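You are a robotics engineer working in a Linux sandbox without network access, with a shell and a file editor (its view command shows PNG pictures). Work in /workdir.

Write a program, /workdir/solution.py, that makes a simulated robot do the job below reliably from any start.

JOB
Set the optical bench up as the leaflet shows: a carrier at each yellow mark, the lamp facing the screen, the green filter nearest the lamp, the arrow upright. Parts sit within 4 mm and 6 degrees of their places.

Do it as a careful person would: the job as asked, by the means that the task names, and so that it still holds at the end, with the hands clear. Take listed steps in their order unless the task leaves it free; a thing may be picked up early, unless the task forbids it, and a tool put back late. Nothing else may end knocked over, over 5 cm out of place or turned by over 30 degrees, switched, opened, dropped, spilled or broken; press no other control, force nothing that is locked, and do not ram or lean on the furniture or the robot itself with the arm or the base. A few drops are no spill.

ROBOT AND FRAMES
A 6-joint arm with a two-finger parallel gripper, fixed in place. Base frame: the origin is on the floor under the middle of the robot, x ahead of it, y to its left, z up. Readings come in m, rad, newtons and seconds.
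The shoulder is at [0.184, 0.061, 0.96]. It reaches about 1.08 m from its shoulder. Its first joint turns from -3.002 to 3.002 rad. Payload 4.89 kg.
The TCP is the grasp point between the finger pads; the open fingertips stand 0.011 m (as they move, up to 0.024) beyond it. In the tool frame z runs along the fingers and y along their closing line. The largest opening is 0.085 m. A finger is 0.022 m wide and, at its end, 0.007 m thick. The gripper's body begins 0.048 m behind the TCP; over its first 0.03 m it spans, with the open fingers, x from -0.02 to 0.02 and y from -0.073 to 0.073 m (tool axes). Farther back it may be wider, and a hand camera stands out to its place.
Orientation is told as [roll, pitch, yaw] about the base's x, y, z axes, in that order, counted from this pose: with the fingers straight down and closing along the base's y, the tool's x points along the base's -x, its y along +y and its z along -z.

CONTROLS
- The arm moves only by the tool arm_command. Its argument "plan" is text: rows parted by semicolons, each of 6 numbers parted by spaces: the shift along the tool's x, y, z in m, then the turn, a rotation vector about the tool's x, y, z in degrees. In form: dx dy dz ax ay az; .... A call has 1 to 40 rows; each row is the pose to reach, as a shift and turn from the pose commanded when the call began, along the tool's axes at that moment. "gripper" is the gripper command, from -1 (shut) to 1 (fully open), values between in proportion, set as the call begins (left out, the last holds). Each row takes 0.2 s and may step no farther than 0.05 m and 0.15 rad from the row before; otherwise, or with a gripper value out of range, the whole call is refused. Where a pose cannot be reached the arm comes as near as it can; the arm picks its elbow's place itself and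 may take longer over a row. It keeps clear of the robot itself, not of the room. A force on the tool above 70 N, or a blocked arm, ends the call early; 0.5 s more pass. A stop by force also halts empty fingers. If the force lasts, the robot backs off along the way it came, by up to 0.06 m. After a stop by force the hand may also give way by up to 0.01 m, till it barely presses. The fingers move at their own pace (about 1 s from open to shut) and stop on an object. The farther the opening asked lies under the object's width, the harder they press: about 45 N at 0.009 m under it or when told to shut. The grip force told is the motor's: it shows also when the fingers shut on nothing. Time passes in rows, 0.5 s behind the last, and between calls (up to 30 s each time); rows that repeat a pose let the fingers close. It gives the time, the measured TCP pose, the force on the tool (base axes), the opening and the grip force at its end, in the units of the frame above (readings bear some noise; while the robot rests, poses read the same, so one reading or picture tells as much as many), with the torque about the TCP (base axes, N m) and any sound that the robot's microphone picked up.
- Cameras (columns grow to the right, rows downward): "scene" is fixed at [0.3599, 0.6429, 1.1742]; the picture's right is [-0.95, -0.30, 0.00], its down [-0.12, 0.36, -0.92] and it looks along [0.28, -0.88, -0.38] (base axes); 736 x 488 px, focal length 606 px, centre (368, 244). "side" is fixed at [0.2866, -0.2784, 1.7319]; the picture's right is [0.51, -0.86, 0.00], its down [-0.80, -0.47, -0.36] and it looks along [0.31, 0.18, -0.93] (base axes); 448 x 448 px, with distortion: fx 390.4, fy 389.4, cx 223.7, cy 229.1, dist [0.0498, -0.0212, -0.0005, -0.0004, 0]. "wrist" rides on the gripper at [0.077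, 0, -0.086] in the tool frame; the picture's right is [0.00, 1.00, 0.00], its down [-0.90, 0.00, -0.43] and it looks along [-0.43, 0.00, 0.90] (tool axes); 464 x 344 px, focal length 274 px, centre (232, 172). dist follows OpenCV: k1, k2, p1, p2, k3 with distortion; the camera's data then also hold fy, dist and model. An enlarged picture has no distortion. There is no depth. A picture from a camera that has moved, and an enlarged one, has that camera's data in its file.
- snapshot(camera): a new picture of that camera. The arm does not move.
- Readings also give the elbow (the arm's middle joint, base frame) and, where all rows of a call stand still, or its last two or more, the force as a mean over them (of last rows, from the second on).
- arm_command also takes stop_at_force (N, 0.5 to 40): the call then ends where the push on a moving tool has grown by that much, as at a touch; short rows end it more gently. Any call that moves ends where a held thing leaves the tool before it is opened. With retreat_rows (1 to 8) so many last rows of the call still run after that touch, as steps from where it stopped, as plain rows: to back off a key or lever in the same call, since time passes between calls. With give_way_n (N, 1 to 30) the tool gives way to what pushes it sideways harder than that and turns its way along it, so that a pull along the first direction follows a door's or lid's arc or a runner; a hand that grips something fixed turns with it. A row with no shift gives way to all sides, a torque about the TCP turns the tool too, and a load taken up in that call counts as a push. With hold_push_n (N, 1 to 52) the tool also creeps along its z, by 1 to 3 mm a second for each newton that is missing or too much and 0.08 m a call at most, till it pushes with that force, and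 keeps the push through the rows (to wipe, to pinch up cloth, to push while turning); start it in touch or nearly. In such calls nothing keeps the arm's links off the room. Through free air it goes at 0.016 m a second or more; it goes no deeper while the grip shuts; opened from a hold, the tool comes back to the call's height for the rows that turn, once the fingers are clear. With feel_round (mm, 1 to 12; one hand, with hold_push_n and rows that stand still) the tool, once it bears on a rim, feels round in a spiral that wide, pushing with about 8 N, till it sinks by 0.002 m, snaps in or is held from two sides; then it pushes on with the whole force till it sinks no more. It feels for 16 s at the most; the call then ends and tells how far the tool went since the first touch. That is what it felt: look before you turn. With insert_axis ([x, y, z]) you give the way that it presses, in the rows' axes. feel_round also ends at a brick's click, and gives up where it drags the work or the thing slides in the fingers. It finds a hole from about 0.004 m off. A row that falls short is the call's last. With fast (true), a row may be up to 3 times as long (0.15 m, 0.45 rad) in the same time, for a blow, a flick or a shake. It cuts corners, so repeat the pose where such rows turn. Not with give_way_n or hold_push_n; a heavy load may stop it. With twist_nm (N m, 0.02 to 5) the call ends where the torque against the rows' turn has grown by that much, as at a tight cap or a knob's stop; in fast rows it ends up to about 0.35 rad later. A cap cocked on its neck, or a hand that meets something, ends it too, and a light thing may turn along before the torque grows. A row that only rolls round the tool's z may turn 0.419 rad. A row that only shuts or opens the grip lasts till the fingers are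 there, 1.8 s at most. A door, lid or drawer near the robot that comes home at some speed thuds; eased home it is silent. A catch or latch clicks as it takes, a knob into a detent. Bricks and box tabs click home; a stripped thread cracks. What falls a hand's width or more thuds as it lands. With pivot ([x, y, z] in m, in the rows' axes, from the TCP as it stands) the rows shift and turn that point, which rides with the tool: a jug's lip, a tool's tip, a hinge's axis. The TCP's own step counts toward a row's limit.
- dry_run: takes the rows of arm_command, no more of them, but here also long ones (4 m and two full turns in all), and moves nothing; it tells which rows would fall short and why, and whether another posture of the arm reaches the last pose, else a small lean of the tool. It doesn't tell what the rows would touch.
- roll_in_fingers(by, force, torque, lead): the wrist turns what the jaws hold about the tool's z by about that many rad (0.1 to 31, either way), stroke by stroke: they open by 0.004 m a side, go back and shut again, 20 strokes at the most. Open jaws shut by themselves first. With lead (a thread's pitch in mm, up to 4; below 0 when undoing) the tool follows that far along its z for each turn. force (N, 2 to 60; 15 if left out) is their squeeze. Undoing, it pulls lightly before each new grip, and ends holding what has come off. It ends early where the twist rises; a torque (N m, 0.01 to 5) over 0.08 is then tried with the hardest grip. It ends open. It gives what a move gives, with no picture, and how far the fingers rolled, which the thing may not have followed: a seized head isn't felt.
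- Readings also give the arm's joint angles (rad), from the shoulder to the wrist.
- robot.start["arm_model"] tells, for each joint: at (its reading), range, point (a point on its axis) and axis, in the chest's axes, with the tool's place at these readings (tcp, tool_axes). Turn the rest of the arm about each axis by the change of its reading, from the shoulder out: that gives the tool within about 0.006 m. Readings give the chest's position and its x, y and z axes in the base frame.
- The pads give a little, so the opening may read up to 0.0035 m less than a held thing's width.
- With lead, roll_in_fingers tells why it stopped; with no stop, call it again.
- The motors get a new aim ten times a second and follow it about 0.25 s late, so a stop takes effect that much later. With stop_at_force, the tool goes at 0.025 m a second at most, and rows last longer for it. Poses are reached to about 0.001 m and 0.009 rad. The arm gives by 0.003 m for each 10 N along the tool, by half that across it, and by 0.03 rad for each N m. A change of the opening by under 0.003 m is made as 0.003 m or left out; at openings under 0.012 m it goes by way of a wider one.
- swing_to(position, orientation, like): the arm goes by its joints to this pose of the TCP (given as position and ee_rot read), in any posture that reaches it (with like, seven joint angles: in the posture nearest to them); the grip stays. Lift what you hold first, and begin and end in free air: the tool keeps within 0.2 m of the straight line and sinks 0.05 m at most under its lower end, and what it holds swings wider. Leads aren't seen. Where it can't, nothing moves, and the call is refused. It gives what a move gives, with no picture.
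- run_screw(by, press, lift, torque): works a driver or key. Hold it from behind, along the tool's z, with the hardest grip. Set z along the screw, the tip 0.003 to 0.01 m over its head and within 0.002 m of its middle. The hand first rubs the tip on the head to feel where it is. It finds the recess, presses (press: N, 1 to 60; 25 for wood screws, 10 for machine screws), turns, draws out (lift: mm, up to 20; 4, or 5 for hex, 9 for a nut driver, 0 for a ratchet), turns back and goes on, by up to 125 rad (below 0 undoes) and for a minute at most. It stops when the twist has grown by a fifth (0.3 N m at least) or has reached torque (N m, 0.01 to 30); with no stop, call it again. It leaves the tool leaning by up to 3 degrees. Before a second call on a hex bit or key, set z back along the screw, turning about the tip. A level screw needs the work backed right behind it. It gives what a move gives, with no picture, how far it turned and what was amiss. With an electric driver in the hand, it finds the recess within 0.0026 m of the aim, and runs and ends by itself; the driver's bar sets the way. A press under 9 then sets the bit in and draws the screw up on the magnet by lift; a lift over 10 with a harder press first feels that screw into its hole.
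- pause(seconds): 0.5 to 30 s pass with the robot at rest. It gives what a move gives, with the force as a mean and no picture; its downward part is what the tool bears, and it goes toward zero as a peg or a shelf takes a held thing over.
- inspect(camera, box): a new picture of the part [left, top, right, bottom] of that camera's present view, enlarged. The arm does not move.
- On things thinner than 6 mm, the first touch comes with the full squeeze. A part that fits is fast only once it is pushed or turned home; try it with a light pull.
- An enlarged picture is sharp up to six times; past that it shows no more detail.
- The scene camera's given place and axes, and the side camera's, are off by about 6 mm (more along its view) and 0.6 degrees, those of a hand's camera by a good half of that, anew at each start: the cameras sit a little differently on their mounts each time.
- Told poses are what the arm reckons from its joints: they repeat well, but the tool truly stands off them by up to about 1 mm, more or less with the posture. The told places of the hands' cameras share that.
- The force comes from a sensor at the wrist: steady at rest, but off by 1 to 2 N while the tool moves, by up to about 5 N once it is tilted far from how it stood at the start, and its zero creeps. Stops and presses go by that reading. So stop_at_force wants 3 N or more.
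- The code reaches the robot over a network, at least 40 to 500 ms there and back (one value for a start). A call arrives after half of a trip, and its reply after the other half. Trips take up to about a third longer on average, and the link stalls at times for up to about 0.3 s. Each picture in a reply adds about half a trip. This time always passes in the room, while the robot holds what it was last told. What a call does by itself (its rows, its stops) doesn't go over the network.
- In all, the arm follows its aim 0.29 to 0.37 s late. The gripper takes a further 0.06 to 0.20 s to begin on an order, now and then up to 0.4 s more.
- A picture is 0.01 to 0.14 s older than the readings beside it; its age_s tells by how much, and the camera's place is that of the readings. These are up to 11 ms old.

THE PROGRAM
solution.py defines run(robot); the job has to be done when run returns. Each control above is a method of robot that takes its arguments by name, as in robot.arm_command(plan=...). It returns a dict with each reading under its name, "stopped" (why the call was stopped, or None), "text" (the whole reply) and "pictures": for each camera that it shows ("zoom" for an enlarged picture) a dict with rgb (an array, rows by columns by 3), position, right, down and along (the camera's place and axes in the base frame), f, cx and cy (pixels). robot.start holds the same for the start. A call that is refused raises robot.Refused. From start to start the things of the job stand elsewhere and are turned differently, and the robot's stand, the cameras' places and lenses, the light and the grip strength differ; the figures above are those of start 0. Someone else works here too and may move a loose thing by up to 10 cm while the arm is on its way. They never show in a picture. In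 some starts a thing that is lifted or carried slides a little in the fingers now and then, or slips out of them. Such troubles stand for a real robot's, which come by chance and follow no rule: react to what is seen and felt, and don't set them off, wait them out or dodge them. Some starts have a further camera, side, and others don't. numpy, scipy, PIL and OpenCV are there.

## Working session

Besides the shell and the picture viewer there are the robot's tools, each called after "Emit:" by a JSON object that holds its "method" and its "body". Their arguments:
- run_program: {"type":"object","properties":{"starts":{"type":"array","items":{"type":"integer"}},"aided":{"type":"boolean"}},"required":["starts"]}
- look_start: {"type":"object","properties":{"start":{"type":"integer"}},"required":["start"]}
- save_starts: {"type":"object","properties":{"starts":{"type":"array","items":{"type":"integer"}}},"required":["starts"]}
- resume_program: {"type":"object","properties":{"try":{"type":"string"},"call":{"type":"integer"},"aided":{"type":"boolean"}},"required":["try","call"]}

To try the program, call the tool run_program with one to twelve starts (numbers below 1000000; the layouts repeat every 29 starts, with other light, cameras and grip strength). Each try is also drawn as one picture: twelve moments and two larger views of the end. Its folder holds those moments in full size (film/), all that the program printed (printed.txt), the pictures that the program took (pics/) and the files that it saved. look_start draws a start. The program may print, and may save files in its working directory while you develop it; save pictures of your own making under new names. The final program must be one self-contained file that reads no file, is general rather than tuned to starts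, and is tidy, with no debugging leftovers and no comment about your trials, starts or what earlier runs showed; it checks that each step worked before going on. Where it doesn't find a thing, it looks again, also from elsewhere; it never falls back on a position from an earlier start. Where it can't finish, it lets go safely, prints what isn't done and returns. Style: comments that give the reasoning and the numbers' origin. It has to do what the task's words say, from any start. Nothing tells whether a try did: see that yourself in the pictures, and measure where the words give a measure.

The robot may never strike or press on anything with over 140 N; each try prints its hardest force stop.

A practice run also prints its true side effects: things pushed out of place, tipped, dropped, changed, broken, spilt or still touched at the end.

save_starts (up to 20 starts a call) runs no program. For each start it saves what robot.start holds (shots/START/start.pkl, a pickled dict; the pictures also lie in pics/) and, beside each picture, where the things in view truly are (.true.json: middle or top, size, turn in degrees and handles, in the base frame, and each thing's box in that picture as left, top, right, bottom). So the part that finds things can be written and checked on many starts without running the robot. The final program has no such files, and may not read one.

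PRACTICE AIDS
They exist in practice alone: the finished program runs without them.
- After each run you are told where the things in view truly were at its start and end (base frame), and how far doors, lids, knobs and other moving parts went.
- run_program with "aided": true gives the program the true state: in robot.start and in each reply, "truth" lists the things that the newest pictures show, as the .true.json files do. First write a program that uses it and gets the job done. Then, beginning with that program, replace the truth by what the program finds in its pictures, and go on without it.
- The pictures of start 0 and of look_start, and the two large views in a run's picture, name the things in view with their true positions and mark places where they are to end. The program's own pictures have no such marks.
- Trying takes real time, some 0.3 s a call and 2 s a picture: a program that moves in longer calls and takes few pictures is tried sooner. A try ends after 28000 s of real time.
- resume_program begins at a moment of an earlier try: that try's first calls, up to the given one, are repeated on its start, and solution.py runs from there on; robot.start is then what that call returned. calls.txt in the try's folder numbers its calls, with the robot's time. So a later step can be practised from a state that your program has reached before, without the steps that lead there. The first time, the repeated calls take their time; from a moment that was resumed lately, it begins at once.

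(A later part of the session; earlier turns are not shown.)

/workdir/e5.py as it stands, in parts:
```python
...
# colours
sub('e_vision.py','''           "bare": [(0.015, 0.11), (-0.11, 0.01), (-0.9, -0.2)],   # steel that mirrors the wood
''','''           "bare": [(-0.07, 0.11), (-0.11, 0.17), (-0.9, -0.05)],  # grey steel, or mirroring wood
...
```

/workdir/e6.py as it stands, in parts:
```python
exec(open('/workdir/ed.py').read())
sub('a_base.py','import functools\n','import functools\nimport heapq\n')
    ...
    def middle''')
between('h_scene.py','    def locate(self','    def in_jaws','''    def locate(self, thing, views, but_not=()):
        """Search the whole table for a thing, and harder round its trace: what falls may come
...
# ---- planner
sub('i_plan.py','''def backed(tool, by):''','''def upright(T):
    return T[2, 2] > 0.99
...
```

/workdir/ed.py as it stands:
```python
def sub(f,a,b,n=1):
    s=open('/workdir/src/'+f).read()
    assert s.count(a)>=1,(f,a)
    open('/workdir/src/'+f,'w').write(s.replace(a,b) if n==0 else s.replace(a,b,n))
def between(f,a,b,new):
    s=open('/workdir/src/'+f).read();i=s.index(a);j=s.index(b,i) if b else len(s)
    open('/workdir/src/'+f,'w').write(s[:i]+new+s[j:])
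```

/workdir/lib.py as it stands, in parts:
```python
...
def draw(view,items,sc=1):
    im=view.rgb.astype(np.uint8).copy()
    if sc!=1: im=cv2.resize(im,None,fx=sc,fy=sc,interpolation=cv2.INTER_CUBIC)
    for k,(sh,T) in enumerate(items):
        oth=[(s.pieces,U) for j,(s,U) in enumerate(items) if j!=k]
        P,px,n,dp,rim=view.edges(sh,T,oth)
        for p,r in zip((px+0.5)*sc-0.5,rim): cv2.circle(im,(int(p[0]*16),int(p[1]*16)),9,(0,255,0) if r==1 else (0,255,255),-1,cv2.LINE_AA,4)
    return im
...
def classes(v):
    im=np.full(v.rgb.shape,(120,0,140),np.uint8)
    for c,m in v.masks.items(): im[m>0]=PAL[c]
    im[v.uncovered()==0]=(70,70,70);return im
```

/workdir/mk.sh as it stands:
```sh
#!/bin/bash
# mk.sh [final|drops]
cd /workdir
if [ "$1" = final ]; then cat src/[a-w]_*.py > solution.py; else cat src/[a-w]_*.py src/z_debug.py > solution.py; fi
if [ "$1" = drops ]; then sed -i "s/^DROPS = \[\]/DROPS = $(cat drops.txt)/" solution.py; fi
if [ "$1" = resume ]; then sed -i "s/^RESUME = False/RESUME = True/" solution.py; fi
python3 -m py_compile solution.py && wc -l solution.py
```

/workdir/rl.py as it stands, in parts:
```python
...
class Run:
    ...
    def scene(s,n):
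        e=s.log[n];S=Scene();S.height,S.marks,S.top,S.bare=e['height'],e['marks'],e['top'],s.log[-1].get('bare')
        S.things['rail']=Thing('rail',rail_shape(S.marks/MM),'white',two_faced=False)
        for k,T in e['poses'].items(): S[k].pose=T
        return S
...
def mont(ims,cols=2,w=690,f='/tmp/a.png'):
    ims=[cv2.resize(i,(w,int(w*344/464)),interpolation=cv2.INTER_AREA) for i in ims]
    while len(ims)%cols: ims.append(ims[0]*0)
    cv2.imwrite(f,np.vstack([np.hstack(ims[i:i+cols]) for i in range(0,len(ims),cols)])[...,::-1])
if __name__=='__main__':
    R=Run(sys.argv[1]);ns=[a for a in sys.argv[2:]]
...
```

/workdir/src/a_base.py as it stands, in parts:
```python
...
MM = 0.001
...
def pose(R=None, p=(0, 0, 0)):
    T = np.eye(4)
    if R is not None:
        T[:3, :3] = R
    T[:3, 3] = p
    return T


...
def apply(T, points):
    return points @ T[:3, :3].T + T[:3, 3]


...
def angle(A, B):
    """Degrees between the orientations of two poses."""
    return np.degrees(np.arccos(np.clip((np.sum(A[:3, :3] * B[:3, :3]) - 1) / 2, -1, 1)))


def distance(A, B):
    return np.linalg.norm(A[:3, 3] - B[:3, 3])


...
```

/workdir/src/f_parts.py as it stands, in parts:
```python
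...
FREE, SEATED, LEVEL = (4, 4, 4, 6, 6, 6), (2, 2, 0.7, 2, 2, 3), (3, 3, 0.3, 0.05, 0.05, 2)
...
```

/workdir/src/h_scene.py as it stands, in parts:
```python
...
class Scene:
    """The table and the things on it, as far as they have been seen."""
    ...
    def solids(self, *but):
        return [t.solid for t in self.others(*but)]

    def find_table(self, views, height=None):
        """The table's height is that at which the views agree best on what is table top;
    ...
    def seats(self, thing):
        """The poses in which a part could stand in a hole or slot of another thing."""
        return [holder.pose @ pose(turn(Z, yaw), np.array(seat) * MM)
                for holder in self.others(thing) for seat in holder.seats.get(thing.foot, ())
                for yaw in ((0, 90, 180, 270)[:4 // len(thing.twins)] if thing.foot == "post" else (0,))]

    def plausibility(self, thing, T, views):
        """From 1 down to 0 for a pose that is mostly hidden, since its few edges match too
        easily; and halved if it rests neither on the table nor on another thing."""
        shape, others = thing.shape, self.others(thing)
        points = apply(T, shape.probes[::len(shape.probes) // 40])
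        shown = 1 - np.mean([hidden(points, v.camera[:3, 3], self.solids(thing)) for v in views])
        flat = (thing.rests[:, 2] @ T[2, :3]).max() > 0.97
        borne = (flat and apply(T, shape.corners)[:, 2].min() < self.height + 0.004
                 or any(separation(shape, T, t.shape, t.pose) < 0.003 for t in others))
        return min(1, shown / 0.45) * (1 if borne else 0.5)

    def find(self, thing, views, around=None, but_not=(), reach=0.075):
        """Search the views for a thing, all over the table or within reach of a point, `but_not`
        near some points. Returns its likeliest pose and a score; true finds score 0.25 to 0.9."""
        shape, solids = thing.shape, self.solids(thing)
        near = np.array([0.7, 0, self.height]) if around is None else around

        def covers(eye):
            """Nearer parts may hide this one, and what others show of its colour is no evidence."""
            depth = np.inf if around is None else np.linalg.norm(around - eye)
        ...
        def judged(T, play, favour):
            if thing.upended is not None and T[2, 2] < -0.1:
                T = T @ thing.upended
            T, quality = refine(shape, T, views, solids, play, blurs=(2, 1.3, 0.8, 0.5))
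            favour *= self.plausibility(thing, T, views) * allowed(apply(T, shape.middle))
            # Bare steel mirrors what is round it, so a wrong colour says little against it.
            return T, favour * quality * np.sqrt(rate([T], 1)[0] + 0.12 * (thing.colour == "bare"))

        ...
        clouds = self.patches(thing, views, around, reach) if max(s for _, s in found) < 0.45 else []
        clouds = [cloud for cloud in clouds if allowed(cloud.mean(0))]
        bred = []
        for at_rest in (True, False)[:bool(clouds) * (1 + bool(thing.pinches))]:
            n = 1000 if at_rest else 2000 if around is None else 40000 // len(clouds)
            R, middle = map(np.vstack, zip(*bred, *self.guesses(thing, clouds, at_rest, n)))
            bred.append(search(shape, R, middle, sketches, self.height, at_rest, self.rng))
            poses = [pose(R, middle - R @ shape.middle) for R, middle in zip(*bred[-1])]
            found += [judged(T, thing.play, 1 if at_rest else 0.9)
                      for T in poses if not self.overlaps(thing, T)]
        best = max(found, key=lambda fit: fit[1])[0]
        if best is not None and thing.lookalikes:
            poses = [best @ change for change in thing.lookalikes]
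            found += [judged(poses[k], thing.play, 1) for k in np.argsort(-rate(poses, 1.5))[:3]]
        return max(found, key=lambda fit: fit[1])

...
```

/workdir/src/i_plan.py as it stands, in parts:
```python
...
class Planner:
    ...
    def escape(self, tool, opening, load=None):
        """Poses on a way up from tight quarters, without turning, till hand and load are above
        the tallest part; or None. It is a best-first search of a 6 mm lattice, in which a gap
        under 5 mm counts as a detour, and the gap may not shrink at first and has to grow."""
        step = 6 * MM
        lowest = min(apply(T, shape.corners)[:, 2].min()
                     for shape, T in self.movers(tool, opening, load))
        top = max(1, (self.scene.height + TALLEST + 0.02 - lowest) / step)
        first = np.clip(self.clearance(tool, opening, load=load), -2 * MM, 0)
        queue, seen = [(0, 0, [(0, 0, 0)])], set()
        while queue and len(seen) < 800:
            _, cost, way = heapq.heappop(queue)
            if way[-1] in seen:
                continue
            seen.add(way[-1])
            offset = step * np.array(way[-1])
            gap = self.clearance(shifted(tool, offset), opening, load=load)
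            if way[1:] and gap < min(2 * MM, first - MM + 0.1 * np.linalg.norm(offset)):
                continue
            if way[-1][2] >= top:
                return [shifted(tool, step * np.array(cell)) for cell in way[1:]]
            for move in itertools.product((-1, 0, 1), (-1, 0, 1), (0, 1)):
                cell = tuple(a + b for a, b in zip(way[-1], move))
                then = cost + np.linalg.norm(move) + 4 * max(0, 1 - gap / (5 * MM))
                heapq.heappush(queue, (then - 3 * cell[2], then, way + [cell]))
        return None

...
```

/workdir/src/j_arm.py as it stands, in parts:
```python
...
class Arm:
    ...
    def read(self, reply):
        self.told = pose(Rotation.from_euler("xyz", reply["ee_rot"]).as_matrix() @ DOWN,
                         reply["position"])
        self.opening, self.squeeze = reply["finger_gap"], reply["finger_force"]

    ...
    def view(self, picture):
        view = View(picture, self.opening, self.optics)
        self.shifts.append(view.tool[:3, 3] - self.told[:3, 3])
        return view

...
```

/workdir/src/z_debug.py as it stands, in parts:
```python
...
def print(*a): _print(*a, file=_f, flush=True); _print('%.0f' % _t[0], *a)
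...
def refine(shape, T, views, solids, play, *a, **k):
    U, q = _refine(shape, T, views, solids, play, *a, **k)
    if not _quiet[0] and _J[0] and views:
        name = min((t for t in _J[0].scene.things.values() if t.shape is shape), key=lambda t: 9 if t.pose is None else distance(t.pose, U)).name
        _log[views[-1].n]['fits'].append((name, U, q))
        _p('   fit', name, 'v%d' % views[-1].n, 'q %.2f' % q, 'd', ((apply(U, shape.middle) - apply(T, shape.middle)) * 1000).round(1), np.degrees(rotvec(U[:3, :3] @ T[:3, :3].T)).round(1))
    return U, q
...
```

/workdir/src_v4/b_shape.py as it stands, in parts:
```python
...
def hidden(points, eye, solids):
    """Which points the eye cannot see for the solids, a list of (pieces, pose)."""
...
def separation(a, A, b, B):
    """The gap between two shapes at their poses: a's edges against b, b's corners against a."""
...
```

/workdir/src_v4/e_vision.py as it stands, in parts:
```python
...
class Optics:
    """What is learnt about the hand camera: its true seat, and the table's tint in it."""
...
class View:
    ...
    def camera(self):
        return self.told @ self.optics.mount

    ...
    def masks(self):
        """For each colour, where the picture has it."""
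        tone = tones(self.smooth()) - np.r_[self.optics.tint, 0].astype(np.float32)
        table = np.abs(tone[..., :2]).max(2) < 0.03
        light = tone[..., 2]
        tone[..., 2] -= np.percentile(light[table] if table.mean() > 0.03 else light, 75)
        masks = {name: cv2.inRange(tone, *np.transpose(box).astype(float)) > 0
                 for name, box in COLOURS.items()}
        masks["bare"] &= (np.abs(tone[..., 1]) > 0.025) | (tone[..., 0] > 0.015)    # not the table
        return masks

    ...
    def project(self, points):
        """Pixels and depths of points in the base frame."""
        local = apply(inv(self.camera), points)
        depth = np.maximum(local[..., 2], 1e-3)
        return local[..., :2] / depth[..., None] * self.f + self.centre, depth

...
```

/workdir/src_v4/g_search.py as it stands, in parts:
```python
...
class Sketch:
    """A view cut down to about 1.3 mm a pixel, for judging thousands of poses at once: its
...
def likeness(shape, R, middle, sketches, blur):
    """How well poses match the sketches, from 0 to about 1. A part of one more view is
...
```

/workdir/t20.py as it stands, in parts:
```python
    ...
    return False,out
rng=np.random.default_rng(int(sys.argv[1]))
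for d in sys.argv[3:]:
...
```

View /tmp/a.png

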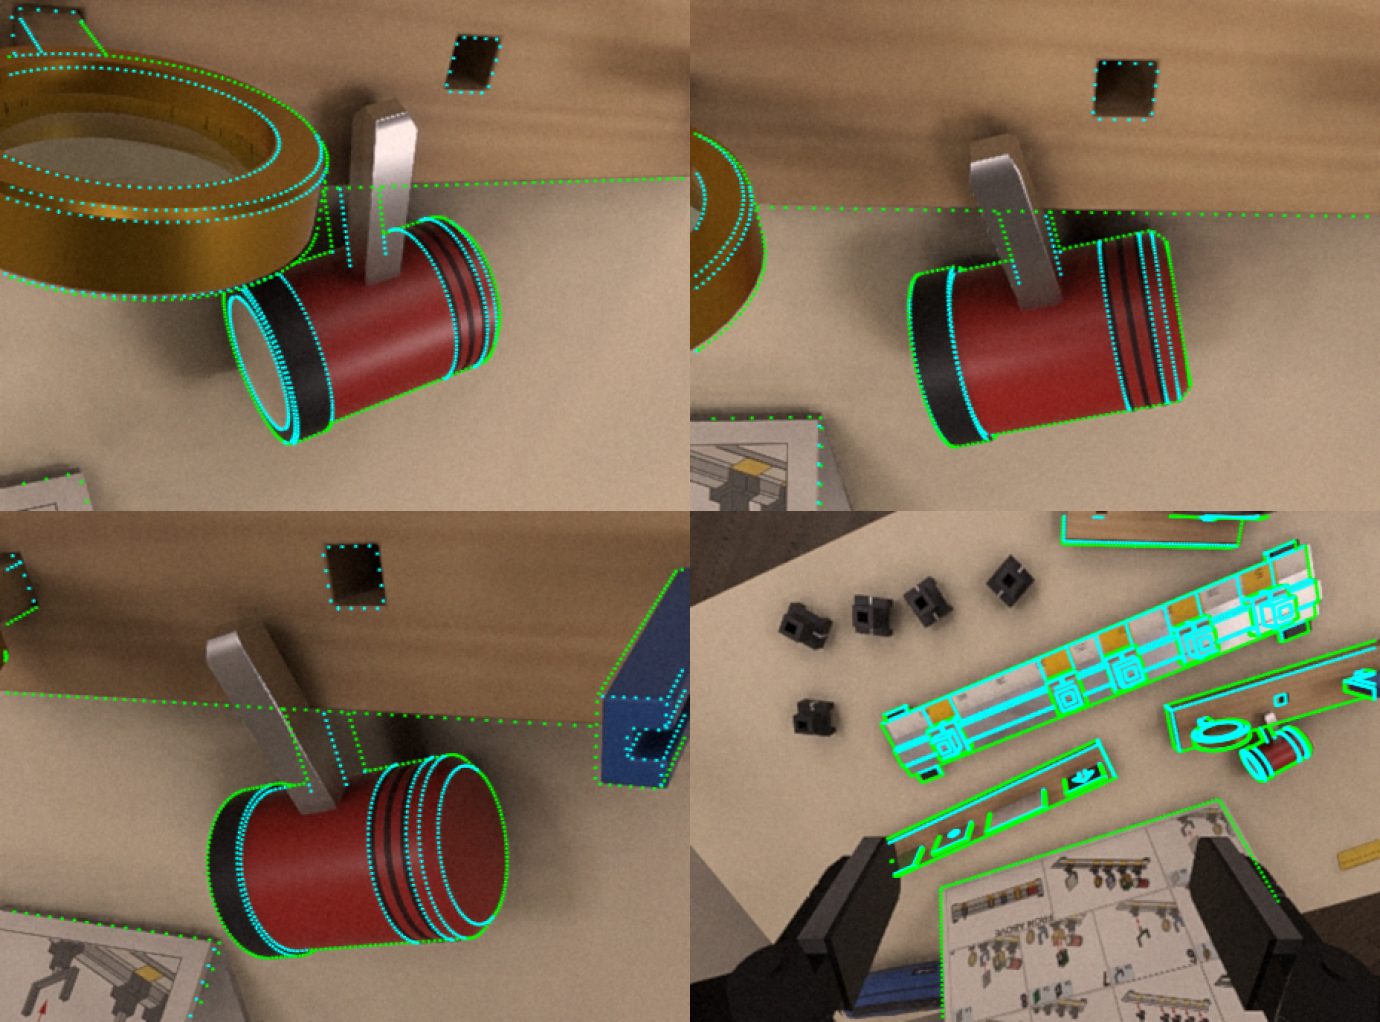

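```bash
cd /workdir && export OMP_NUM_THREADS=1 OPENBLAS_NUM_THREADS=1; cat > e7.py <<'EOF'
exec(open('/workdir/ed.py').read())
between('h_scene.py','    def plausibility(self','    def find(self','''    def plausibility(self, thing, T, views):
        """From 1 down to 0 for a pose that is mostly hidden, since its few edges match too
        easily; and halved if it rests on nothing, or sinks into wood or rail beside a seat."""
        shape, others = thing.shape, self.others(thing)
        points = apply(T, shape.probes[::len(shape.probes) // 40])
        shown = 1 - np.mean([hidden(points, v.camera[:3, 3], self.solids(thing)) for v in views])
        gaps = np.array([separation(shape, T, t.shape, t.pose) for t in others])
        flat = (thing.rests[:, 2] @ T[2, :3]).max() > 0.97
        borne = flat and apply(T, shape.corners)[:, 2].min() < self.height + 0.004 or any(gaps < 0.003)
        seated = any(distance(T, seat) < 0.008 for seat in self.seats(thing))
        sunk = thing.pinches and not seated and any(gaps[[not t.pinches for t in others]] < -0.005)
        return min(1, shown / 0.45) * (1 if borne and not sunk else 0.5)

''')
sub('i_plan.py','load=load), -2 * MM, 0)','load=load), -0.015, 0)')
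sub('h_scene.py','''            poses = [best @ change for change in thing.lookalikes]
''','''            poses = [best @ change for change in thing.lookalikes]
''')
EOF
python3 e7.py; cat > t24.py <<'EOF'
exec(open('t20.py').read().split("rng=np.random")[0])
R=Run('runs/013_start313');S=R.scene(79);t=S['lamp']
V=[R.view(n) for n in (79,80,81)]
T,s=S.find(t,V,t.middle);print(s);t.pose=T
V0=[R.view(n) for n in range(1,15)];T0=T;t.pose=None;T,s=S.find(t,V0);print(s,angle(T,T0));t.pose=T0
mont([draw(R.view(n),[(t.shape,t.pose) for t in S.others()]) for n in (79,81)])
EOF
python3 t24.py; (python3 t17.py 0 3 6 7 > /tmp/o1 2>&1 & python3 t17.py 9 10 11 > /tmp/o2 2>&1; wait); cat /tmp/o1 /tmp/o2 | awk '{printf "%s | ", $0; if (NR%2==0) print ""}' | sed 's/tilt/t/g; s/yaw/y/g; s/  */ /g'
```

```text
0.6168254269071067
0.34273264070697484 2.1448284028939826
0 leaflet 0.57 [ 1.0245 -0.1098 0.8725] t 0 y -88.1 pl 1.00 3.9s | 0 rack 0.51 [ 0.8341 -0.322 0.749 ] t 0 y -95.1 pl 1.00 2.8s | 
0 long holder 0.42 [0.8053 0.0609 0.7524] t 0 y 90.1 pl 1.00 2.6s | 0 short holder 0.43 [0.5259 0.0486 0.7524] t 0 y -88.7 pl 1.00 2.1s | 
0 arrow 0.50 [ 0.8456 -0.1879 0.7717] t 2 y -95.0 pl 1.00 1.9s | 0 screen 0.44 [ 0.8371 -0.2823 0.7735] t 1 y -95.2 pl 1.00 9.1s | 
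0 filter 0.43 [ 0.8234 -0.4569 0.7717] t 2 y -95.2 pl 0.93 5.6s | 0 aperture 0.33 [ 0.8285 -0.3773 0.7716] t 1 y -94.5 pl 1.00 8.6s | 
0 single frame 0.59 [0.8056 0.1525 0.7845] t 1 y 89.5 pl 1.00 2.0s | 0 lens 0.56 [ 0.8058 -0.0289 0.7921] t 1 y 89.8 pl 1.00 3.0s | 
0 double frame 0.44 [0.6462 0.1739 0.755 ] t 90 y 21.4 pl 1.00 9.9s | 0 lamp 0.43 [ 0.879 -0.0074 0.7594] t 83 y 173.7 pl 1.00 8.4s | 
0 wide frame 0.59 [0.5247 0.1046 0.7844] t 1 y -89.0 pl 1.00 2.4s | 0 carrier 1 0.43 [ 0.5881 -0.5096 0.7619] t 1 y 16.9 pl 1.00 7.1s | 
0 carrier 2 0.42 [ 0.5156 -0.3056 0.7623] t 1 y -91.0 pl 1.00 6.4s | 0 carrier 3 0.41 [ 0.526 -0.1268 0.7626] t 0 y 75.0 pl 1.00 6.5s | 
0 carrier 4 0.40 [ 0.5726 -0.3787 0.7622] t 1 y 81.1 pl 1.00 6.5s | 0 carrier 5 0.40 [ 0.561 -0.2405 0.7612] t 1 y 57.3 pl 1.00 6.6s | 
3 leaflet 0.52 [ 0.9744 -0.1485 0.8726] t 0 y -89.0 pl 1.00 3.7s | 3 rack 0.54 [ 0.7727 -0.255 0.749 ] t 0 y 92.7 pl 1.00 3.0s | 
3 long holder 0.55 [0.7541 0.06 0.7524] t 0 y 90.1 pl 1.00 2.6s | 3 short holder 0.49 [0.5223 0.0461 0.7523] t 0 y 83.9 pl 1.00 2.2s | 
3 arrow 0.68 [ 0.7655 -0.1203 0.7717] t 2 y 92.6 pl 1.00 2.2s | 3 screen 0.53 [ 0.7698 -0.2153 0.7734] t 1 y 92.4 pl 1.00 1.9s | 
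3 filter 0.51 [ 0.7803 -0.3897 0.7717] t 2 y 92.1 pl 0.93 1.8s | 3 aperture 0.50 [ 0.7743 -0.3104 0.7713] t 1 y 93.0 pl 1.00 2.2s | 
3 single frame 0.78 [0.7544 0.1517 0.7846] t 0 y 89.8 pl 1.00 2.1s | 3 lens 0.66 [ 0.7543 -0.0302 0.7922] t 1 y 90.0 pl 1.00 3.0s | 
3 double frame 0.47 [0.6101 0.2764 0.7553] t 90 y 45.9 pl 1.00 8.3s | 3 lamp 0.55 [0.8335 0.0087 0.7564] t 74 y 173.3 pl 1.00 9.2s | 
3 wide frame 0.75 [0.5282 0.1017 0.7844] t 1 y 83.6 pl 1.00 2.7s | 3 carrier 1 0.58 [ 0.4904 -0.1007 0.7626] t 0 y -29.0 pl 1.00 6.7s | 
3 carrier 2 0.55 [ 0.4787 -0.3159 0.7626] t 0 y 103.6 pl 1.00 6.2s | 3 carrier 3 0.54 [ 0.554 -0.4611 0.7623] t 0 y 23.1 pl 1.00 6.3s | 
3 carrier 4 0.52 [ 0.6775 -0.4909 0.7624] t 0 y 62.3 pl 1.00 7.2s | 3 carrier 5 0.51 [ 0.5414 -0.2558 0.7625] t 0 y -174.9 pl 1.00 6.1s | 
6 leaflet 0.59 [ 1.0203 -0.0432 0.8727] t 0 y -93.1 pl 1.00 3.4s | 6 rack 0.54 [ 0.8439 -0.2401 0.7491] t 0 y -90.4 pl 1.00 3.1s | 
6 long holder 0.37 [0.8676 0.2005 0.7527] t 0 y 85.5 pl 1.00 2.9s | 6 short holder 0.47 [0.6312 0.2067 0.7525] t 0 y 91.4 pl 1.00 2.6s | 
6 arrow 0.57 [ 0.8444 -0.1052 0.7717] t 2 y -90.2 pl 1.00 1.9s | 6 screen 0.35 [ 0.8436 -0.1999 0.7743] t 1 y -90.7 pl 1.00 8.3s | 
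6 filter 0.48 [ 0.8442 -0.3753 0.7716] t 2 y -90.8 pl 0.93 1.8s | 6 aperture 0.33 [ 0.8423 -0.2954 0.7713] t 1 y -90.0 pl 1.00 7.8s | 
6 single frame 0.59 [0.875 0.2924 0.7848] t 1 y 85.4 pl 1.00 2.2s | 6 lens 0.57 [0.8613 0.1107 0.7925] t 1 y 85.4 pl 1.00 3.3s | 
6 double frame 0.45 [0.6902 0.2928 0.7552] t 90 y 6.2 pl 1.00 9.4s | 6 lamp 0.67 [0.8648 0.2009 0.7893] t 3 y 85.9 pl 1.00 3.8s | 
6 wide frame 0.65 [0.6301 0.2629 0.7845] t 0 y 91.1 pl 1.00 2.2s | 6 carrier 1 0.45 [ 0.5908 -0.0506 0.7625] t 1 y 32.4 pl 1.00 7.1s | 
6 carrier 2 0.44 [ 0.6263 -0.3901 0.7622] t 1 y -79.9 pl 1.00 7.3s | 6 carrier 3 0.42 [ 0.6513 -0.1463 0.7614] t 2 y -96.8 pl 1.00 7.1s | 
6 carrier 4 0.43 [0.5632 0.041 0.7623] t 1 y 103.9 pl 1.00 6.7s | 6 carrier 5 0.40 [ 0.6085 -0.2614 0.7619] t 1 y 175.1 pl 1.00 6.9s | 
7 leaflet 0.51 [ 0.9758 -0.1633 0.8725] t 0 y -90.6 pl 1.00 3.6s | 7 rack 0.45 [ 0.7962 -0.3495 0.7492] t 0 y -77.3 pl 1.00 3.0s | 
7 long holder 0.40 [ 0.7561 -0.0159 0.7523] t 0 y 83.7 pl 1.00 2.7s | 7 short holder 0.37 [0.5037 0.0549 0.7524] t 0 y -96.2 pl 1.00 2.3s | 
7 arrow 0.46 [ 0.7662 -0.2178 0.7719] t 2 y -77.4 pl 1.00 1.7s | 7 screen 0.39 [ 0.7865 -0.3102 0.7744] t 1 y -79.1 pl 1.00 7.7s | 
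7 filter 0.32 [ 0.828 -0.4806 0.7717] t 1 y -78.5 pl 0.93 5.0s | 7 aperture 0.34 [0.4717 0.0375 0.7654] t 13 y -94.2 pl 1.00 7.5s | 
7 single frame 0.52 [0.7666 0.0753 0.784 ] t 1 y 83.6 pl 1.00 2.3s | 7 lens 0.50 [ 0.7466 -0.1048 0.7921] t 1 y 83.8 pl 1.00 3.2s | 
7 double frame 0.41 [ 0.4943 -0.1259 0.7567] t 90 y 33.4 pl 1.00 9.1s | 7 lamp 0.32 [ 0.8111 -0.0441 0.7561] t 76 y -104.1 pl 1.00 9.6s | 
7 wide frame 0.57 [0.5099 0.1095 0.7844] t 1 y -96.7 pl 1.00 2.5s | 7 carrier 1 0.38 [ 0.4782 -0.5056 0.7614] t 1 y -1.9 pl 1.00 7.0s | 
7 carrier 2 0.36 [ 0.4933 -0.2303 0.7635] t 2 y -174.4 pl 1.00 6.8s | 7 carrier 3 0.35 [ 0.4647 -0.4371 0.7622] t 2 y 27.0 pl 1.00 6.6s | 
7 carrier 4 0.34 [ 0.6675 -0.4669 0.7624] t 2 y -152.6 pl 1.00 6.5s | 7 carrier 5 0.33 [ 0.5099 -0.3132 0.7627] t 1 y 67.4 pl 1.00 6.2s | 
9 leaflet 0.46 [ 0.9673 -0.0769 0.8725] t 0 y -92.9 pl 1.00 3.7s | 9 rack 0.45 [ 0.7607 -0.2587 0.7493] t 0 y 91.1 pl 1.00 2.8s | 
9 long holder 0.42 [0.7716 0.0918 0.7526] t 0 y 83.3 pl 1.00 2.5s | 9 short holder 0.35 [0.5086 0.0671 0.7525] t 0 y -82.1 pl 1.00 2.1s | 
9 arrow 0.54 [ 0.7575 -0.1239 0.7723] t 2 y 91.0 pl 1.00 1.9s | 9 screen 0.40 [ 0.7587 -0.2187 0.7743] t 1 y 89.8 pl 1.00 8.1s | 
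9 filter 0.41 [ 0.7643 -0.3934 0.7721] t 2 y 90.6 pl 0.93 6.3s | 9 aperture 0.37 [ 0.7605 -0.3136 0.7718] t 1 y 90.5 pl 1.00 8.5s | 
9 single frame 0.54 [0.7824 0.1825 0.7846] t 1 y 83.0 pl 1.00 2.3s | 9 lens 0.52 [0.7613 0.0018 0.7925] t 1 y 83.4 pl 1.00 2.7s | 
9 double frame 0.43 [0.6647 0.2929 0.755 ] t 90 y 54.4 pl 1.00 8.4s | 9 lamp 0.36 [ 0.8146 -0.0302 0.7567] t 77 y 117.1 pl 1.00 9.2s | 
9 wide frame 0.51 [0.5006 0.1223 0.7849] t 2 y -82.2 pl 1.00 2.3s | 9 carrier 1 0.38 [ 0.6567 -0.3572 0.7622] t 2 y -152.7 pl 1.00 7.7s | 
9 carrier 2 0.42 [ 0.5221 -0.163 0.7632] t 1 y 31.5 pl 1.00 6.5s | 9 carrier 3 0.37 [ 0.5358 -0.0904 0.764 ] t 2 y 96.2 pl 1.00 6.0s | 
9 carrier 4 0.35 [ 0.4726 -0.3671 0.7631] t 1 y 7.3 pl 1.00 6.0s | 9 carrier 5 0.34 [ 0.5432 -0.2894 0.7617] t 2 y -113.8 pl 1.00 6.0s | 
10 leaflet 0.49 [ 0.9593 -0.1043 0.8726] t 0 y -90.0 pl 1.00 3.9s | 10 rack 0.53 [ 0.811 -0.2924 0.7489] t 0 y 94.3 pl 1.00 2.8s | 
10 long holder 0.56 [0.7507 0.061 0.7523] t 0 y 89.2 pl 1.00 2.6s | 10 short holder 0.55 [0.5228 0.1227 0.7523] t 0 y -77.8 pl 1.00 2.1s | 
10 arrow 0.75 [ 0.8005 -0.158 0.7714] t 2 y 94.6 pl 1.00 1.8s | 10 screen 0.58 [ 0.8074 -0.2525 0.7735] t 2 y 94.6 pl 1.00 1.7s | 
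10 filter 0.54 [ 0.8228 -0.4273 0.7717] t 1 y 93.5 pl 0.93 1.8s | 10 aperture 0.45 [ 0.8149 -0.3477 0.7714] t 2 y 95.0 pl 1.00 7.7s | 
10 single frame 0.80 [0.7524 0.1527 0.7844] t 0 y 88.8 pl 1.00 2.4s | 10 lens 0.69 [ 0.7494 -0.029 0.7921] t 0 y 89.1 pl 1.00 2.8s | 
10 double frame 0.59 [ 0.5483 -0.032 0.7543] t 90 y -41.4 pl 1.00 8.9s | 10 lamp 0.56 [0.8333 0.0731 0.7563] t 74 y 91.4 pl 1.00 9.1s | 
10 wide frame 0.66 [0.5113 0.1771 0.7845] t 1 y -78.0 pl 1.00 2.5s | 10 carrier 1 0.58 [ 0.4745 -0.4907 0.7623] t 0 y 98.0 pl 1.00 6.6s | 
10 carrier 2 0.58 [ 0.464 -0.2125 0.762 ] t 0 y -151.6 pl 1.00 6.5s | 10 carrier 3 0.57 [ 0.5429 -0.3871 0.7626] t 1 y -170.7 pl 1.00 6.5s | 
10 carrier 4 0.56 [ 0.5521 -0.1194 0.7621] t 0 y 90.3 pl 1.00 6.2s | 10 carrier 5 0.53 [ 0.5005 -0.2872 0.7622] t 0 y 166.2 pl 1.00 6.3s | 
11 leaflet 0.53 [ 0.9992 -0.1097 0.8725] t 0 y -86.4 pl 1.00 3.7s | 11 rack 0.51 [ 0.8203 -0.2679 0.7491] t 0 y -82.8 pl 1.00 3.0s | 
11 long holder 0.40 [0.844 0.0811 0.7524] t 0 y 79.3 pl 1.00 2.5s | 11 short holder 0.47 [0.5321 0.0748 0.7524] t 0 y -98.8 pl 1.00 2.2s | 
11 arrow 0.67 [ 0.8029 -0.1342 0.7717] t 2 y -82.8 pl 1.00 2.0s | 11 screen 0.46 [ 0.8144 -0.2286 0.7736] t 2 y -82.6 pl 1.00 2.4s | 
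11 filter 0.47 [ 0.839 -0.402 0.7718] t 2 y -82.7 pl 0.93 1.9s | 11 aperture 0.42 [ 0.8268 -0.3229 0.7716] t 2 y -82.0 pl 1.00 7.6s | 
11 single frame 0.67 [0.8613 0.1715 0.7845] t 1 y 79.1 pl 1.00 2.3s | 11 lens 0.65 [ 0.8275 -0.0074 0.7924] t 0 y 79.3 pl 1.00 2.9s | 
11 double frame 0.51 [0.6347 0.239 0.7549] t 90 y 91.2 pl 1.00 9.7s | 11 lamp 0.65 [0.8417 0.0816 0.7892] t 4 y 79.3 pl 1.00 3.9s | 
11 wide frame 0.64 [0.5409 0.1298 0.7841] t 0 y -99.1 pl 1.00 2.3s | 11 carrier 1 0.54 [ 0.5595 -0.1446 0.7621] t 0 y -141.2 pl 1.00 6.9s | 
11 carrier 2 0.53 [ 0.7091 -0.4478 0.7623] t 0 y 16.7 pl 1.00 7.0s | 11 carrier 3 0.52 [ 0.5907 -0.3149 0.7621] t 0 y 6.7 pl 1.00 7.0s | 
11 carrier 4 0.50 [ 0.5718 -0.4239 0.7623] t 0 y -20.8 pl 1.00 6.9s | 11 carrier 5 0.49 [ 0.5244 -0.2125 0.7623] t 0 y 160.7 pl 1.00 6.6s | 
```

View /tmp/a.png

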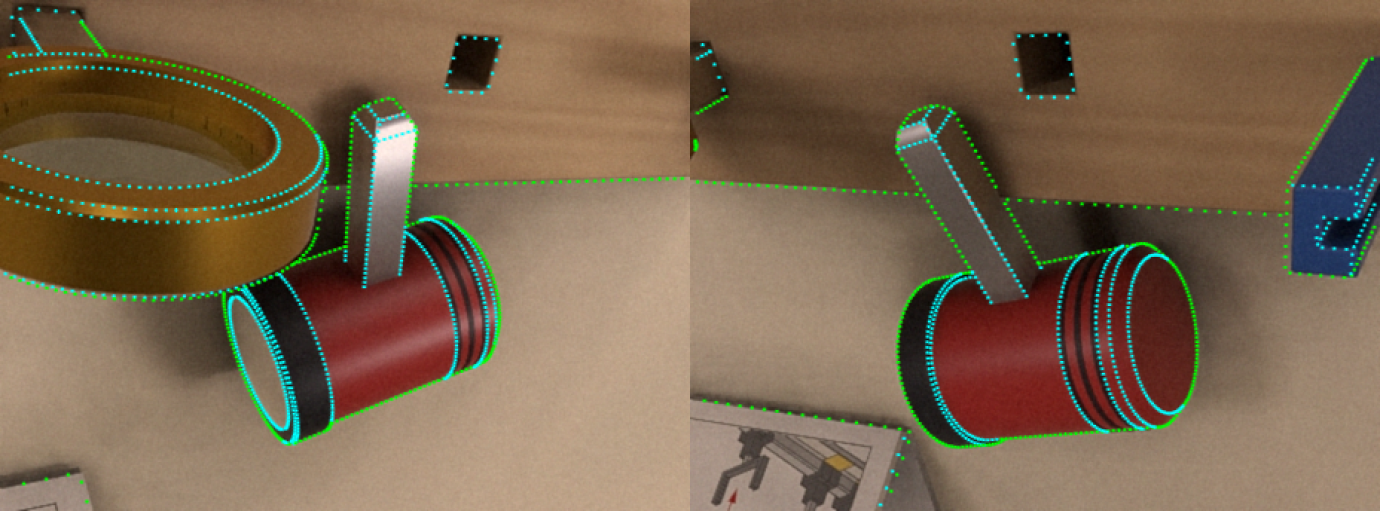

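```bash
cd /workdir && export OMP_NUM_THREADS=1 OPENBLAS_NUM_THREADS=1; cat > t24.py <<'EOF'
exec(open('rl.py').read().split("if __name__")[0])
R=Run('runs/012_start7');S0=R.scene(22);o=Optics();o.tint=R.log[-1]['tint'];o.mount=R.log[22]['mount'].copy()
vs=[R.view(n) for n in range(1,15)]
for v in vs: v.optics=o
S=Scene();S.things['rail']=S0['rail'];S.marks=S0.marks;S.find_table(vs,S0.height)
for t in S.things.values():
    if t.pose is None:
        T,s=S.find(t,vs);t.pose=T
        if t.name=='aperture': break
print(s,t.middle);F=t.pose;t.pose=None
seat=min(S.seats(t),key=lambda T:np.linalg.norm(T[:3,3]-(S['rack'].pose[:3,3]+S['rack'].pose[:3,0]*55)*1) if 0 else np.linalg.norm(T[:2,3]-[0.808,-0.403]))
ims=[]
for T in F,seat:
    T,q=refine(t.shape,T,vs,S.solids(t),SEATED);sk=[Sketch(v,np.array([.7,0,.74]),[]) for v in vs]
    print(q,likeness(t.shape,T[None,:3,:3],apply(T,t.shape.middle)[None],sk,1),S.plausibility(t,T,vs))
    c=apply(T,t.shape.middle);k=0
    for v in vs:
        p=v.project(c[None])[0][0].astype(int)
        if (p>40).all() and p[0]<424 and p[1]<300 and k<4:
            k+=1
            for im in draw(v,[(t.shape,T)],4),cv2.resize(classes(v),None,fx=4,fy=4,interpolation=0): ims.append(im[4*p[1]-120:4*p[1]+120,4*p[0]-160:4*p[0]+160])
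mont(ims,4,340)
EOF
python3 t24.py
```

```text
0.3406797337988906 [0.4717 0.0375 0.7654]
0.5038087834254191 [0.3403] 1
0.32405419311602807 [0.3117] 1
```

View /tmp/a.png

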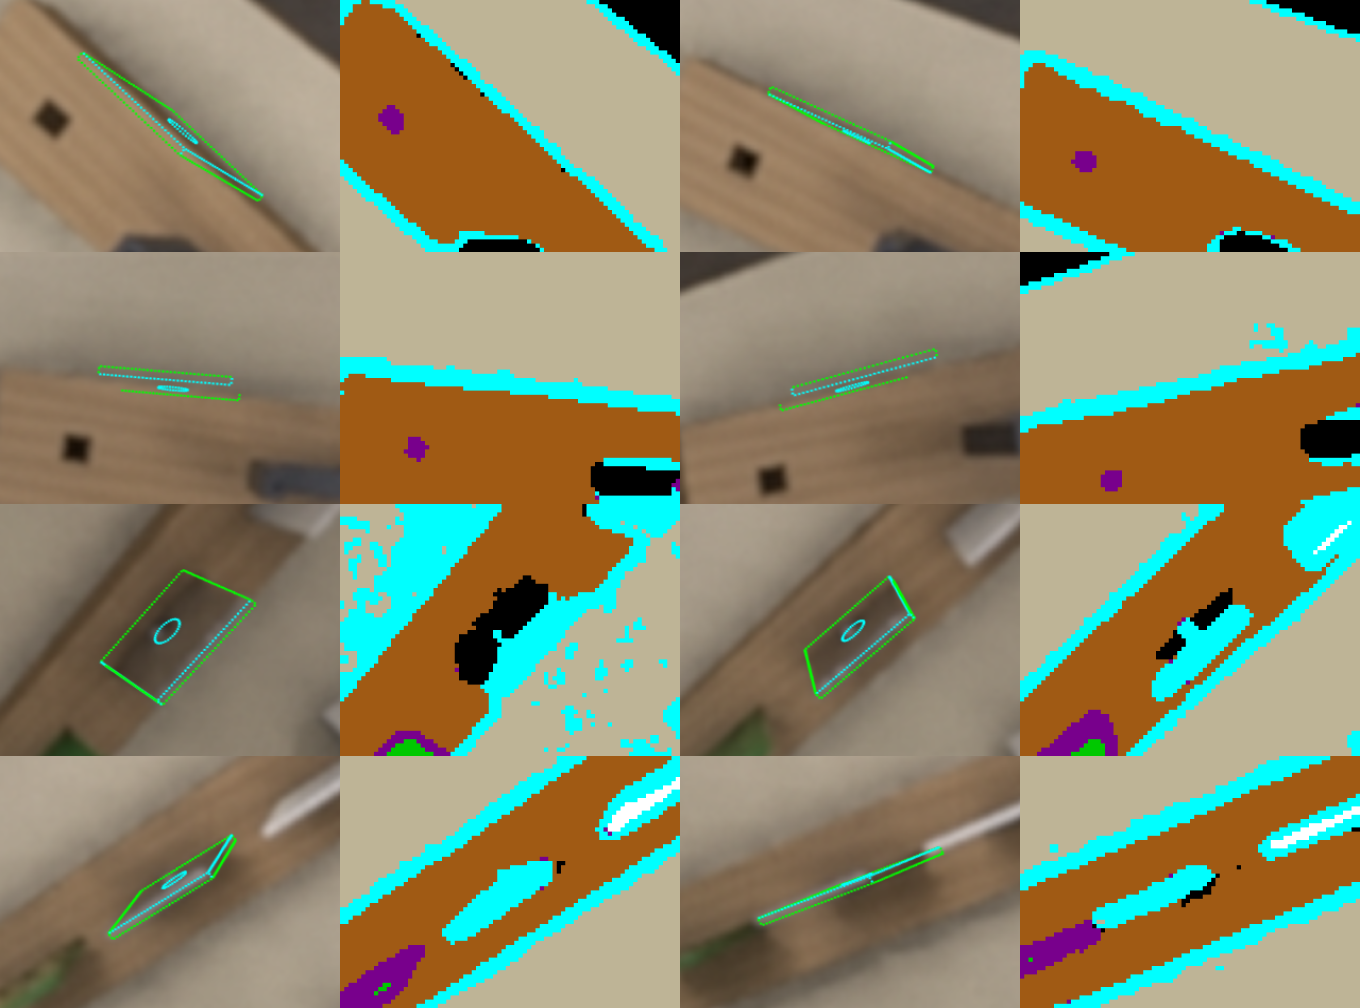

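```bash
cd /workdir && export OMP_NUM_THREADS=1 OPENBLAS_NUM_THREADS=1; cat > e7.py <<'EOF'
exec(open('/workdir/ed.py').read())
sub('e_vision.py','''        masks["bare"] &= (np.abs(tone[..., 1]) > 0.025) | (tone[..., 0] > 0.015)    # not the table
''','''        # Bare steel is neither the table nor the fringe where two other colours blur together.
        bare = masks["bare"] & ((np.abs(tone[..., 1]) > 0.025) | (tone[..., 0] > 0.015))
        masks["bare"] = ndimage.binary_opening(bare, iterations=2)
''')
sub('h_scene.py','''            found += [judged(T, thing.play, 1 if at_rest else 0.9)
''','''            found += [judged(T, thing.play, 1 if at_rest else 0.75 if around is None else 0.9)
''')
EOF
python3 e7.py; cat > t25.py <<'EOF'
exec(open('rl.py').read().split("if __name__")[0])
for d in sys.argv[1:]:
    R=Run('runs/'+d);S0=R.scene(26);o=Optics();o.tint=R.log[-1]['tint'];o.mount=R.log[26]['mount'].copy()
    vs=[R.view(n) for n in range(1,15)]
    for v in vs: v.optics=o
    S=S0;t=S['aperture'];S.find_table(vs,S0.height)
    order=list(S.things)
    for n in order[order.index('aperture'):]:
        if n!='rail': S[n].pose=None
    T,s=S.find(t,vs);seats=S.seats;seated=min(distance(T,U) for U in S.seats(t))
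    S.seats=lambda t:[]
    U,s2=S.find(t,vs,but_not=[apply(T,t.shape.middle)])
    print(d,'%.2f'%s,'seat %.0f'%(1000*seated),'runner-up %.2f'%s2,None if U is None else (apply(U,t.shape.middle),U[2,2].round(2)),flush=True)
EOF
(python3 t25.py 012_start{0,3,6,7,9,10,11} 014_start32{4,7} > /tmp/o1 2>&1 & python3 t25.py 013_start{291,292,294,307,313,317} 014_start33{1,2,3} > /tmp/o2 2>&1; wait); cat /tmp/o1 /tmp/o2;  (python3 t23.py 0 2 > /tmp/o1 2>&1 & python3 t23.py 1 2 > /tmp/o2 2>&1; wait); cat /tmp/o1 /tmp/o2 | cut -c1-150
```

```text
012_start0 0.33 seat 1 runner-up 0.15 (array([0.9729, 0.0096, 0.7468]), np.float64(-0.05))
012_start3 0.48 seat 1 runner-up 0.17 (array([0.9239, 0.034 , 0.7469]), np.float64(-0.11))
012_start6 0.33 seat 1 runner-up 0.18 (array([0.9792, 0.0882, 0.7472]), np.float64(-0.07))
012_start7 0.28 seat 1 runner-up 0.24 (array([ 0.9253, -0.3446,  0.7516]), np.float64(0.06))
012_start9 0.37 seat 1 runner-up 0.18 (array([ 0.7671, -0.7048,  0.7435]), np.float64(-0.01))
012_start10 0.44 seat 1 runner-up 0.19 (array([0.9118, 0.0772, 0.745 ]), np.float64(-0.1))
012_start11 0.42 seat 1 runner-up 0.20 (array([0.9411, 0.066 , 0.7425]), np.float64(-0.04))
014_start324 0.30 seat 1 runner-up 0.13 (array([ 1.0124, -0.8036,  0.7416]), np.float64(-0.02))
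014_start327 0.39 seat 1 runner-up 0.04 (array([0.9112, 0.0989, 0.7424]), np.float64(0.02))
013_start291 0.37 seat 0 runner-up 0.11 (array([ 1.0634, -0.0938,  0.7417]), np.float64(-0.02))
013_start292 0.43 seat 0 runner-up 0.14 (array([ 0.9899, -0.7045,  0.7405]), np.float64(0.02))
013_start294 0.28 seat 0 runner-up 0.13 (array([ 0.6993, -0.8548,  0.7427]), np.float64(0.01))
013_start307 0.29 seat 1 runner-up 0.13 (array([ 1.1475, -0.6737,  0.7422]), np.float64(-0.03))
013_start313 0.25 seat 1 runner-up 0.09 (array([ 1.1087, -0.13  ,  0.7431]), np.float64(-0.02))
013_start317 0.37 seat 1 runner-up 0.06 (array([1.0864, 0.0588, 0.743 ]), np.float64(-0.01))
014_start331 0.37 seat 0 runner-up 0.08 (array([ 1.0285, -0.3181,  0.7432]), np.float64(0.0))
014_start332 0.45 seat 0 runner-up 0.16 (array([ 0.9955, -0.7016,  0.7425]), np.float64(-0.02))
014_start333 0.40 seat 0 runner-up 0.20 (array([ 1.1013, -0.7038,  0.7425]), np.float64(0.01))
014_start324 carrier 4     fell 143 ['0.50 err 0 11s'] [(176, 4), (153, 301), (24, 221), (10, 239), (10, 148), (7, 228), (6, 309), (5, 302)]
014_start324 double frame  fell 49 ['0.47 err 0 16s'] [(454, 17), (119, 117), (111, 81), (110, 170), (96, 109), (28, 178), (25, 130), (22, 116), (21, 
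014_start324 aperture      fell 43 ['0.56 err 0 13s'] [(1261, 119), (978, 44), (501, 154), (399, 195), (267, 218), (217, 173), (203, 78), (81, 103), (
014_start327 carrier 1     fell 0 ['0.43 err 0 9s'] [(1138, 146), (247, 2), (124, 107), (32, 127), (30, 163), (14, 189), (14, 107), (7, 99)]
014_start327 wide frame    fell 55 ['0.14 err 5 12s'] [(1388, 48), (428, 178), (100, 152), (19, 147), (15, 158), (11, 152), (9, 155), (9, 144)]
014_start327 arrow         fell 2 ['0.57 err 0 3s'] [(476, 132), (128, 158), (90, 193), (49, 8), (40, 170), (21, 160), (21, 81), (8, 115), (7, 130), (
014_start331 double frame  fell 246 ['0.22 err 12 9s'] [(18, 132), (16, 182), (5, 173)]
014_start331 filter        fell 59 ['0.76 err 0 13s'] [(476, 27)]
014_start331 aperture      fell 54 ['0.45 err 0 13s'] [(3120, 85), (995, 183), (788, 119), (494, 209), (475, 204), (442, 84), (338, 81), (42, 222), (4
014_start332 double frame  fell 47 ['0.57 err 0 14s'] [(215, 12), (136, 160), (132, 152), (107, 139), (58, 154), (54, 182), (24, 164), (22, 151), (22,
014_start332 filter        fell 1 ['0.59 err 0 3s'] [(131, 8)]
014_start332 screen        fell 46 ['0.83 err 0 14s'] [(5491, 184), (3974, 85), (129, 77), (87, 124), (17, 176), (16, 158), (7, 121)]
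014_start333 lens          fell 3 ['0.63 err 0 5s'] [(891, 126), (175, 134), (154, 9), (135, 160), (127, 188), (73, 146), (58, 136), (33, 158), (29, 1
014_start333 filter        fell 81 ['0.34 err 0 13s'] [(514, 23), (13, 119)]
014_start333 screen        fell 1 ['0.49 err 0 3s'] [(3892, 151), (1910, 138), (263, 9), (111, 118), (73, 128), (39, 164), (27, 153), (12, 179), (10, 
014_start324 lamp          fell 46 ['0.54 err 0 12s'] [(371, 24)]
014_start324 arrow         fell 203 ['0.02 err 118 12s'] [(718, 274), (150, 144), (75, 204), (55, 339), (48, 268), (22, 252), (18, 91), (10, 291), (8,
014_start324 screen        fell 83 ['0.80 err 0 13s'] [(8959, 183), (4286, 76), (48, 164), (33, 93), (30, 214), (9, 168), (7, 88), (7, 142), (6, 155),
014_start327 single frame  fell 0 ['0.64 err 0 3s'] [(627, 9), (20, 88), (6, 96)]
014_start327 filter        fell 9 ['0.38 err 0 9s'] [(116, 5)]
014_start331 carrier 3     fell 20 ['0.57 err 0 12s'] [(244, 1), (140, 118), (52, 168), (16, 124), (7, 151)]
014_start331 lens          fell 46 ['0.23 err 25 17s'] [(843, 120), (671, 29), (58, 126), (48, 63), (39, 197), (32, 69), (22, 153), (18, 130), (15, 13
014_start331 arrow         fell 1 ['0.68 err 0 3s'] [(437, 144), (325, 199), (135, 110), (99, 12), (95, 182), (43, 170), (36, 131), (26, 170), (21, 23
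014_start332 carrier 1     fell 1 ['0.39 err 24 11s'] [(226, 2), (181, 156), (137, 131), (67, 136), (23, 204), (20, 45), (10, 51), (9, 64)]
014_start332 single frame  fell 0 ['0.75 err 0 4s'] [(580, 25)]
014_start332 arrow         fell 178 ['0.81 err 0 13s'] [(713, 245), (661, 213), (314, 326), (133, 254), (85, 41), (41, 312), (15, 323), (11, 335), (6,
014_start333 carrier 2     fell 2 ['0.54 err 0 9s'] [(321, 162), (244, 1), (146, 110), (22, 174), (10, 129), (10, 106), (7, 159)]
014_start333 wide frame    fell 93 ['0.47 err 0 14s'] [(863, 160), (449, 8), (127, 116), (82, 137), (35, 133), (33, 191), (18, 164), (17, 135), (14, 1
014_start333 arrow         fell 53 ['0.60 err 0 12s'] [(2485, 57), (137, 164), (37, 175), (29, 192), (10, 66), (5, 236)]
```

```bash
cd /workdir && echo "[(['filter','arrow','aperture','screen'],2),(['lamp','lens','double frame','single frame','wide frame'],2)]" > drops.txt && ./mk.sh drops
```

```text
2265 solution.py
```

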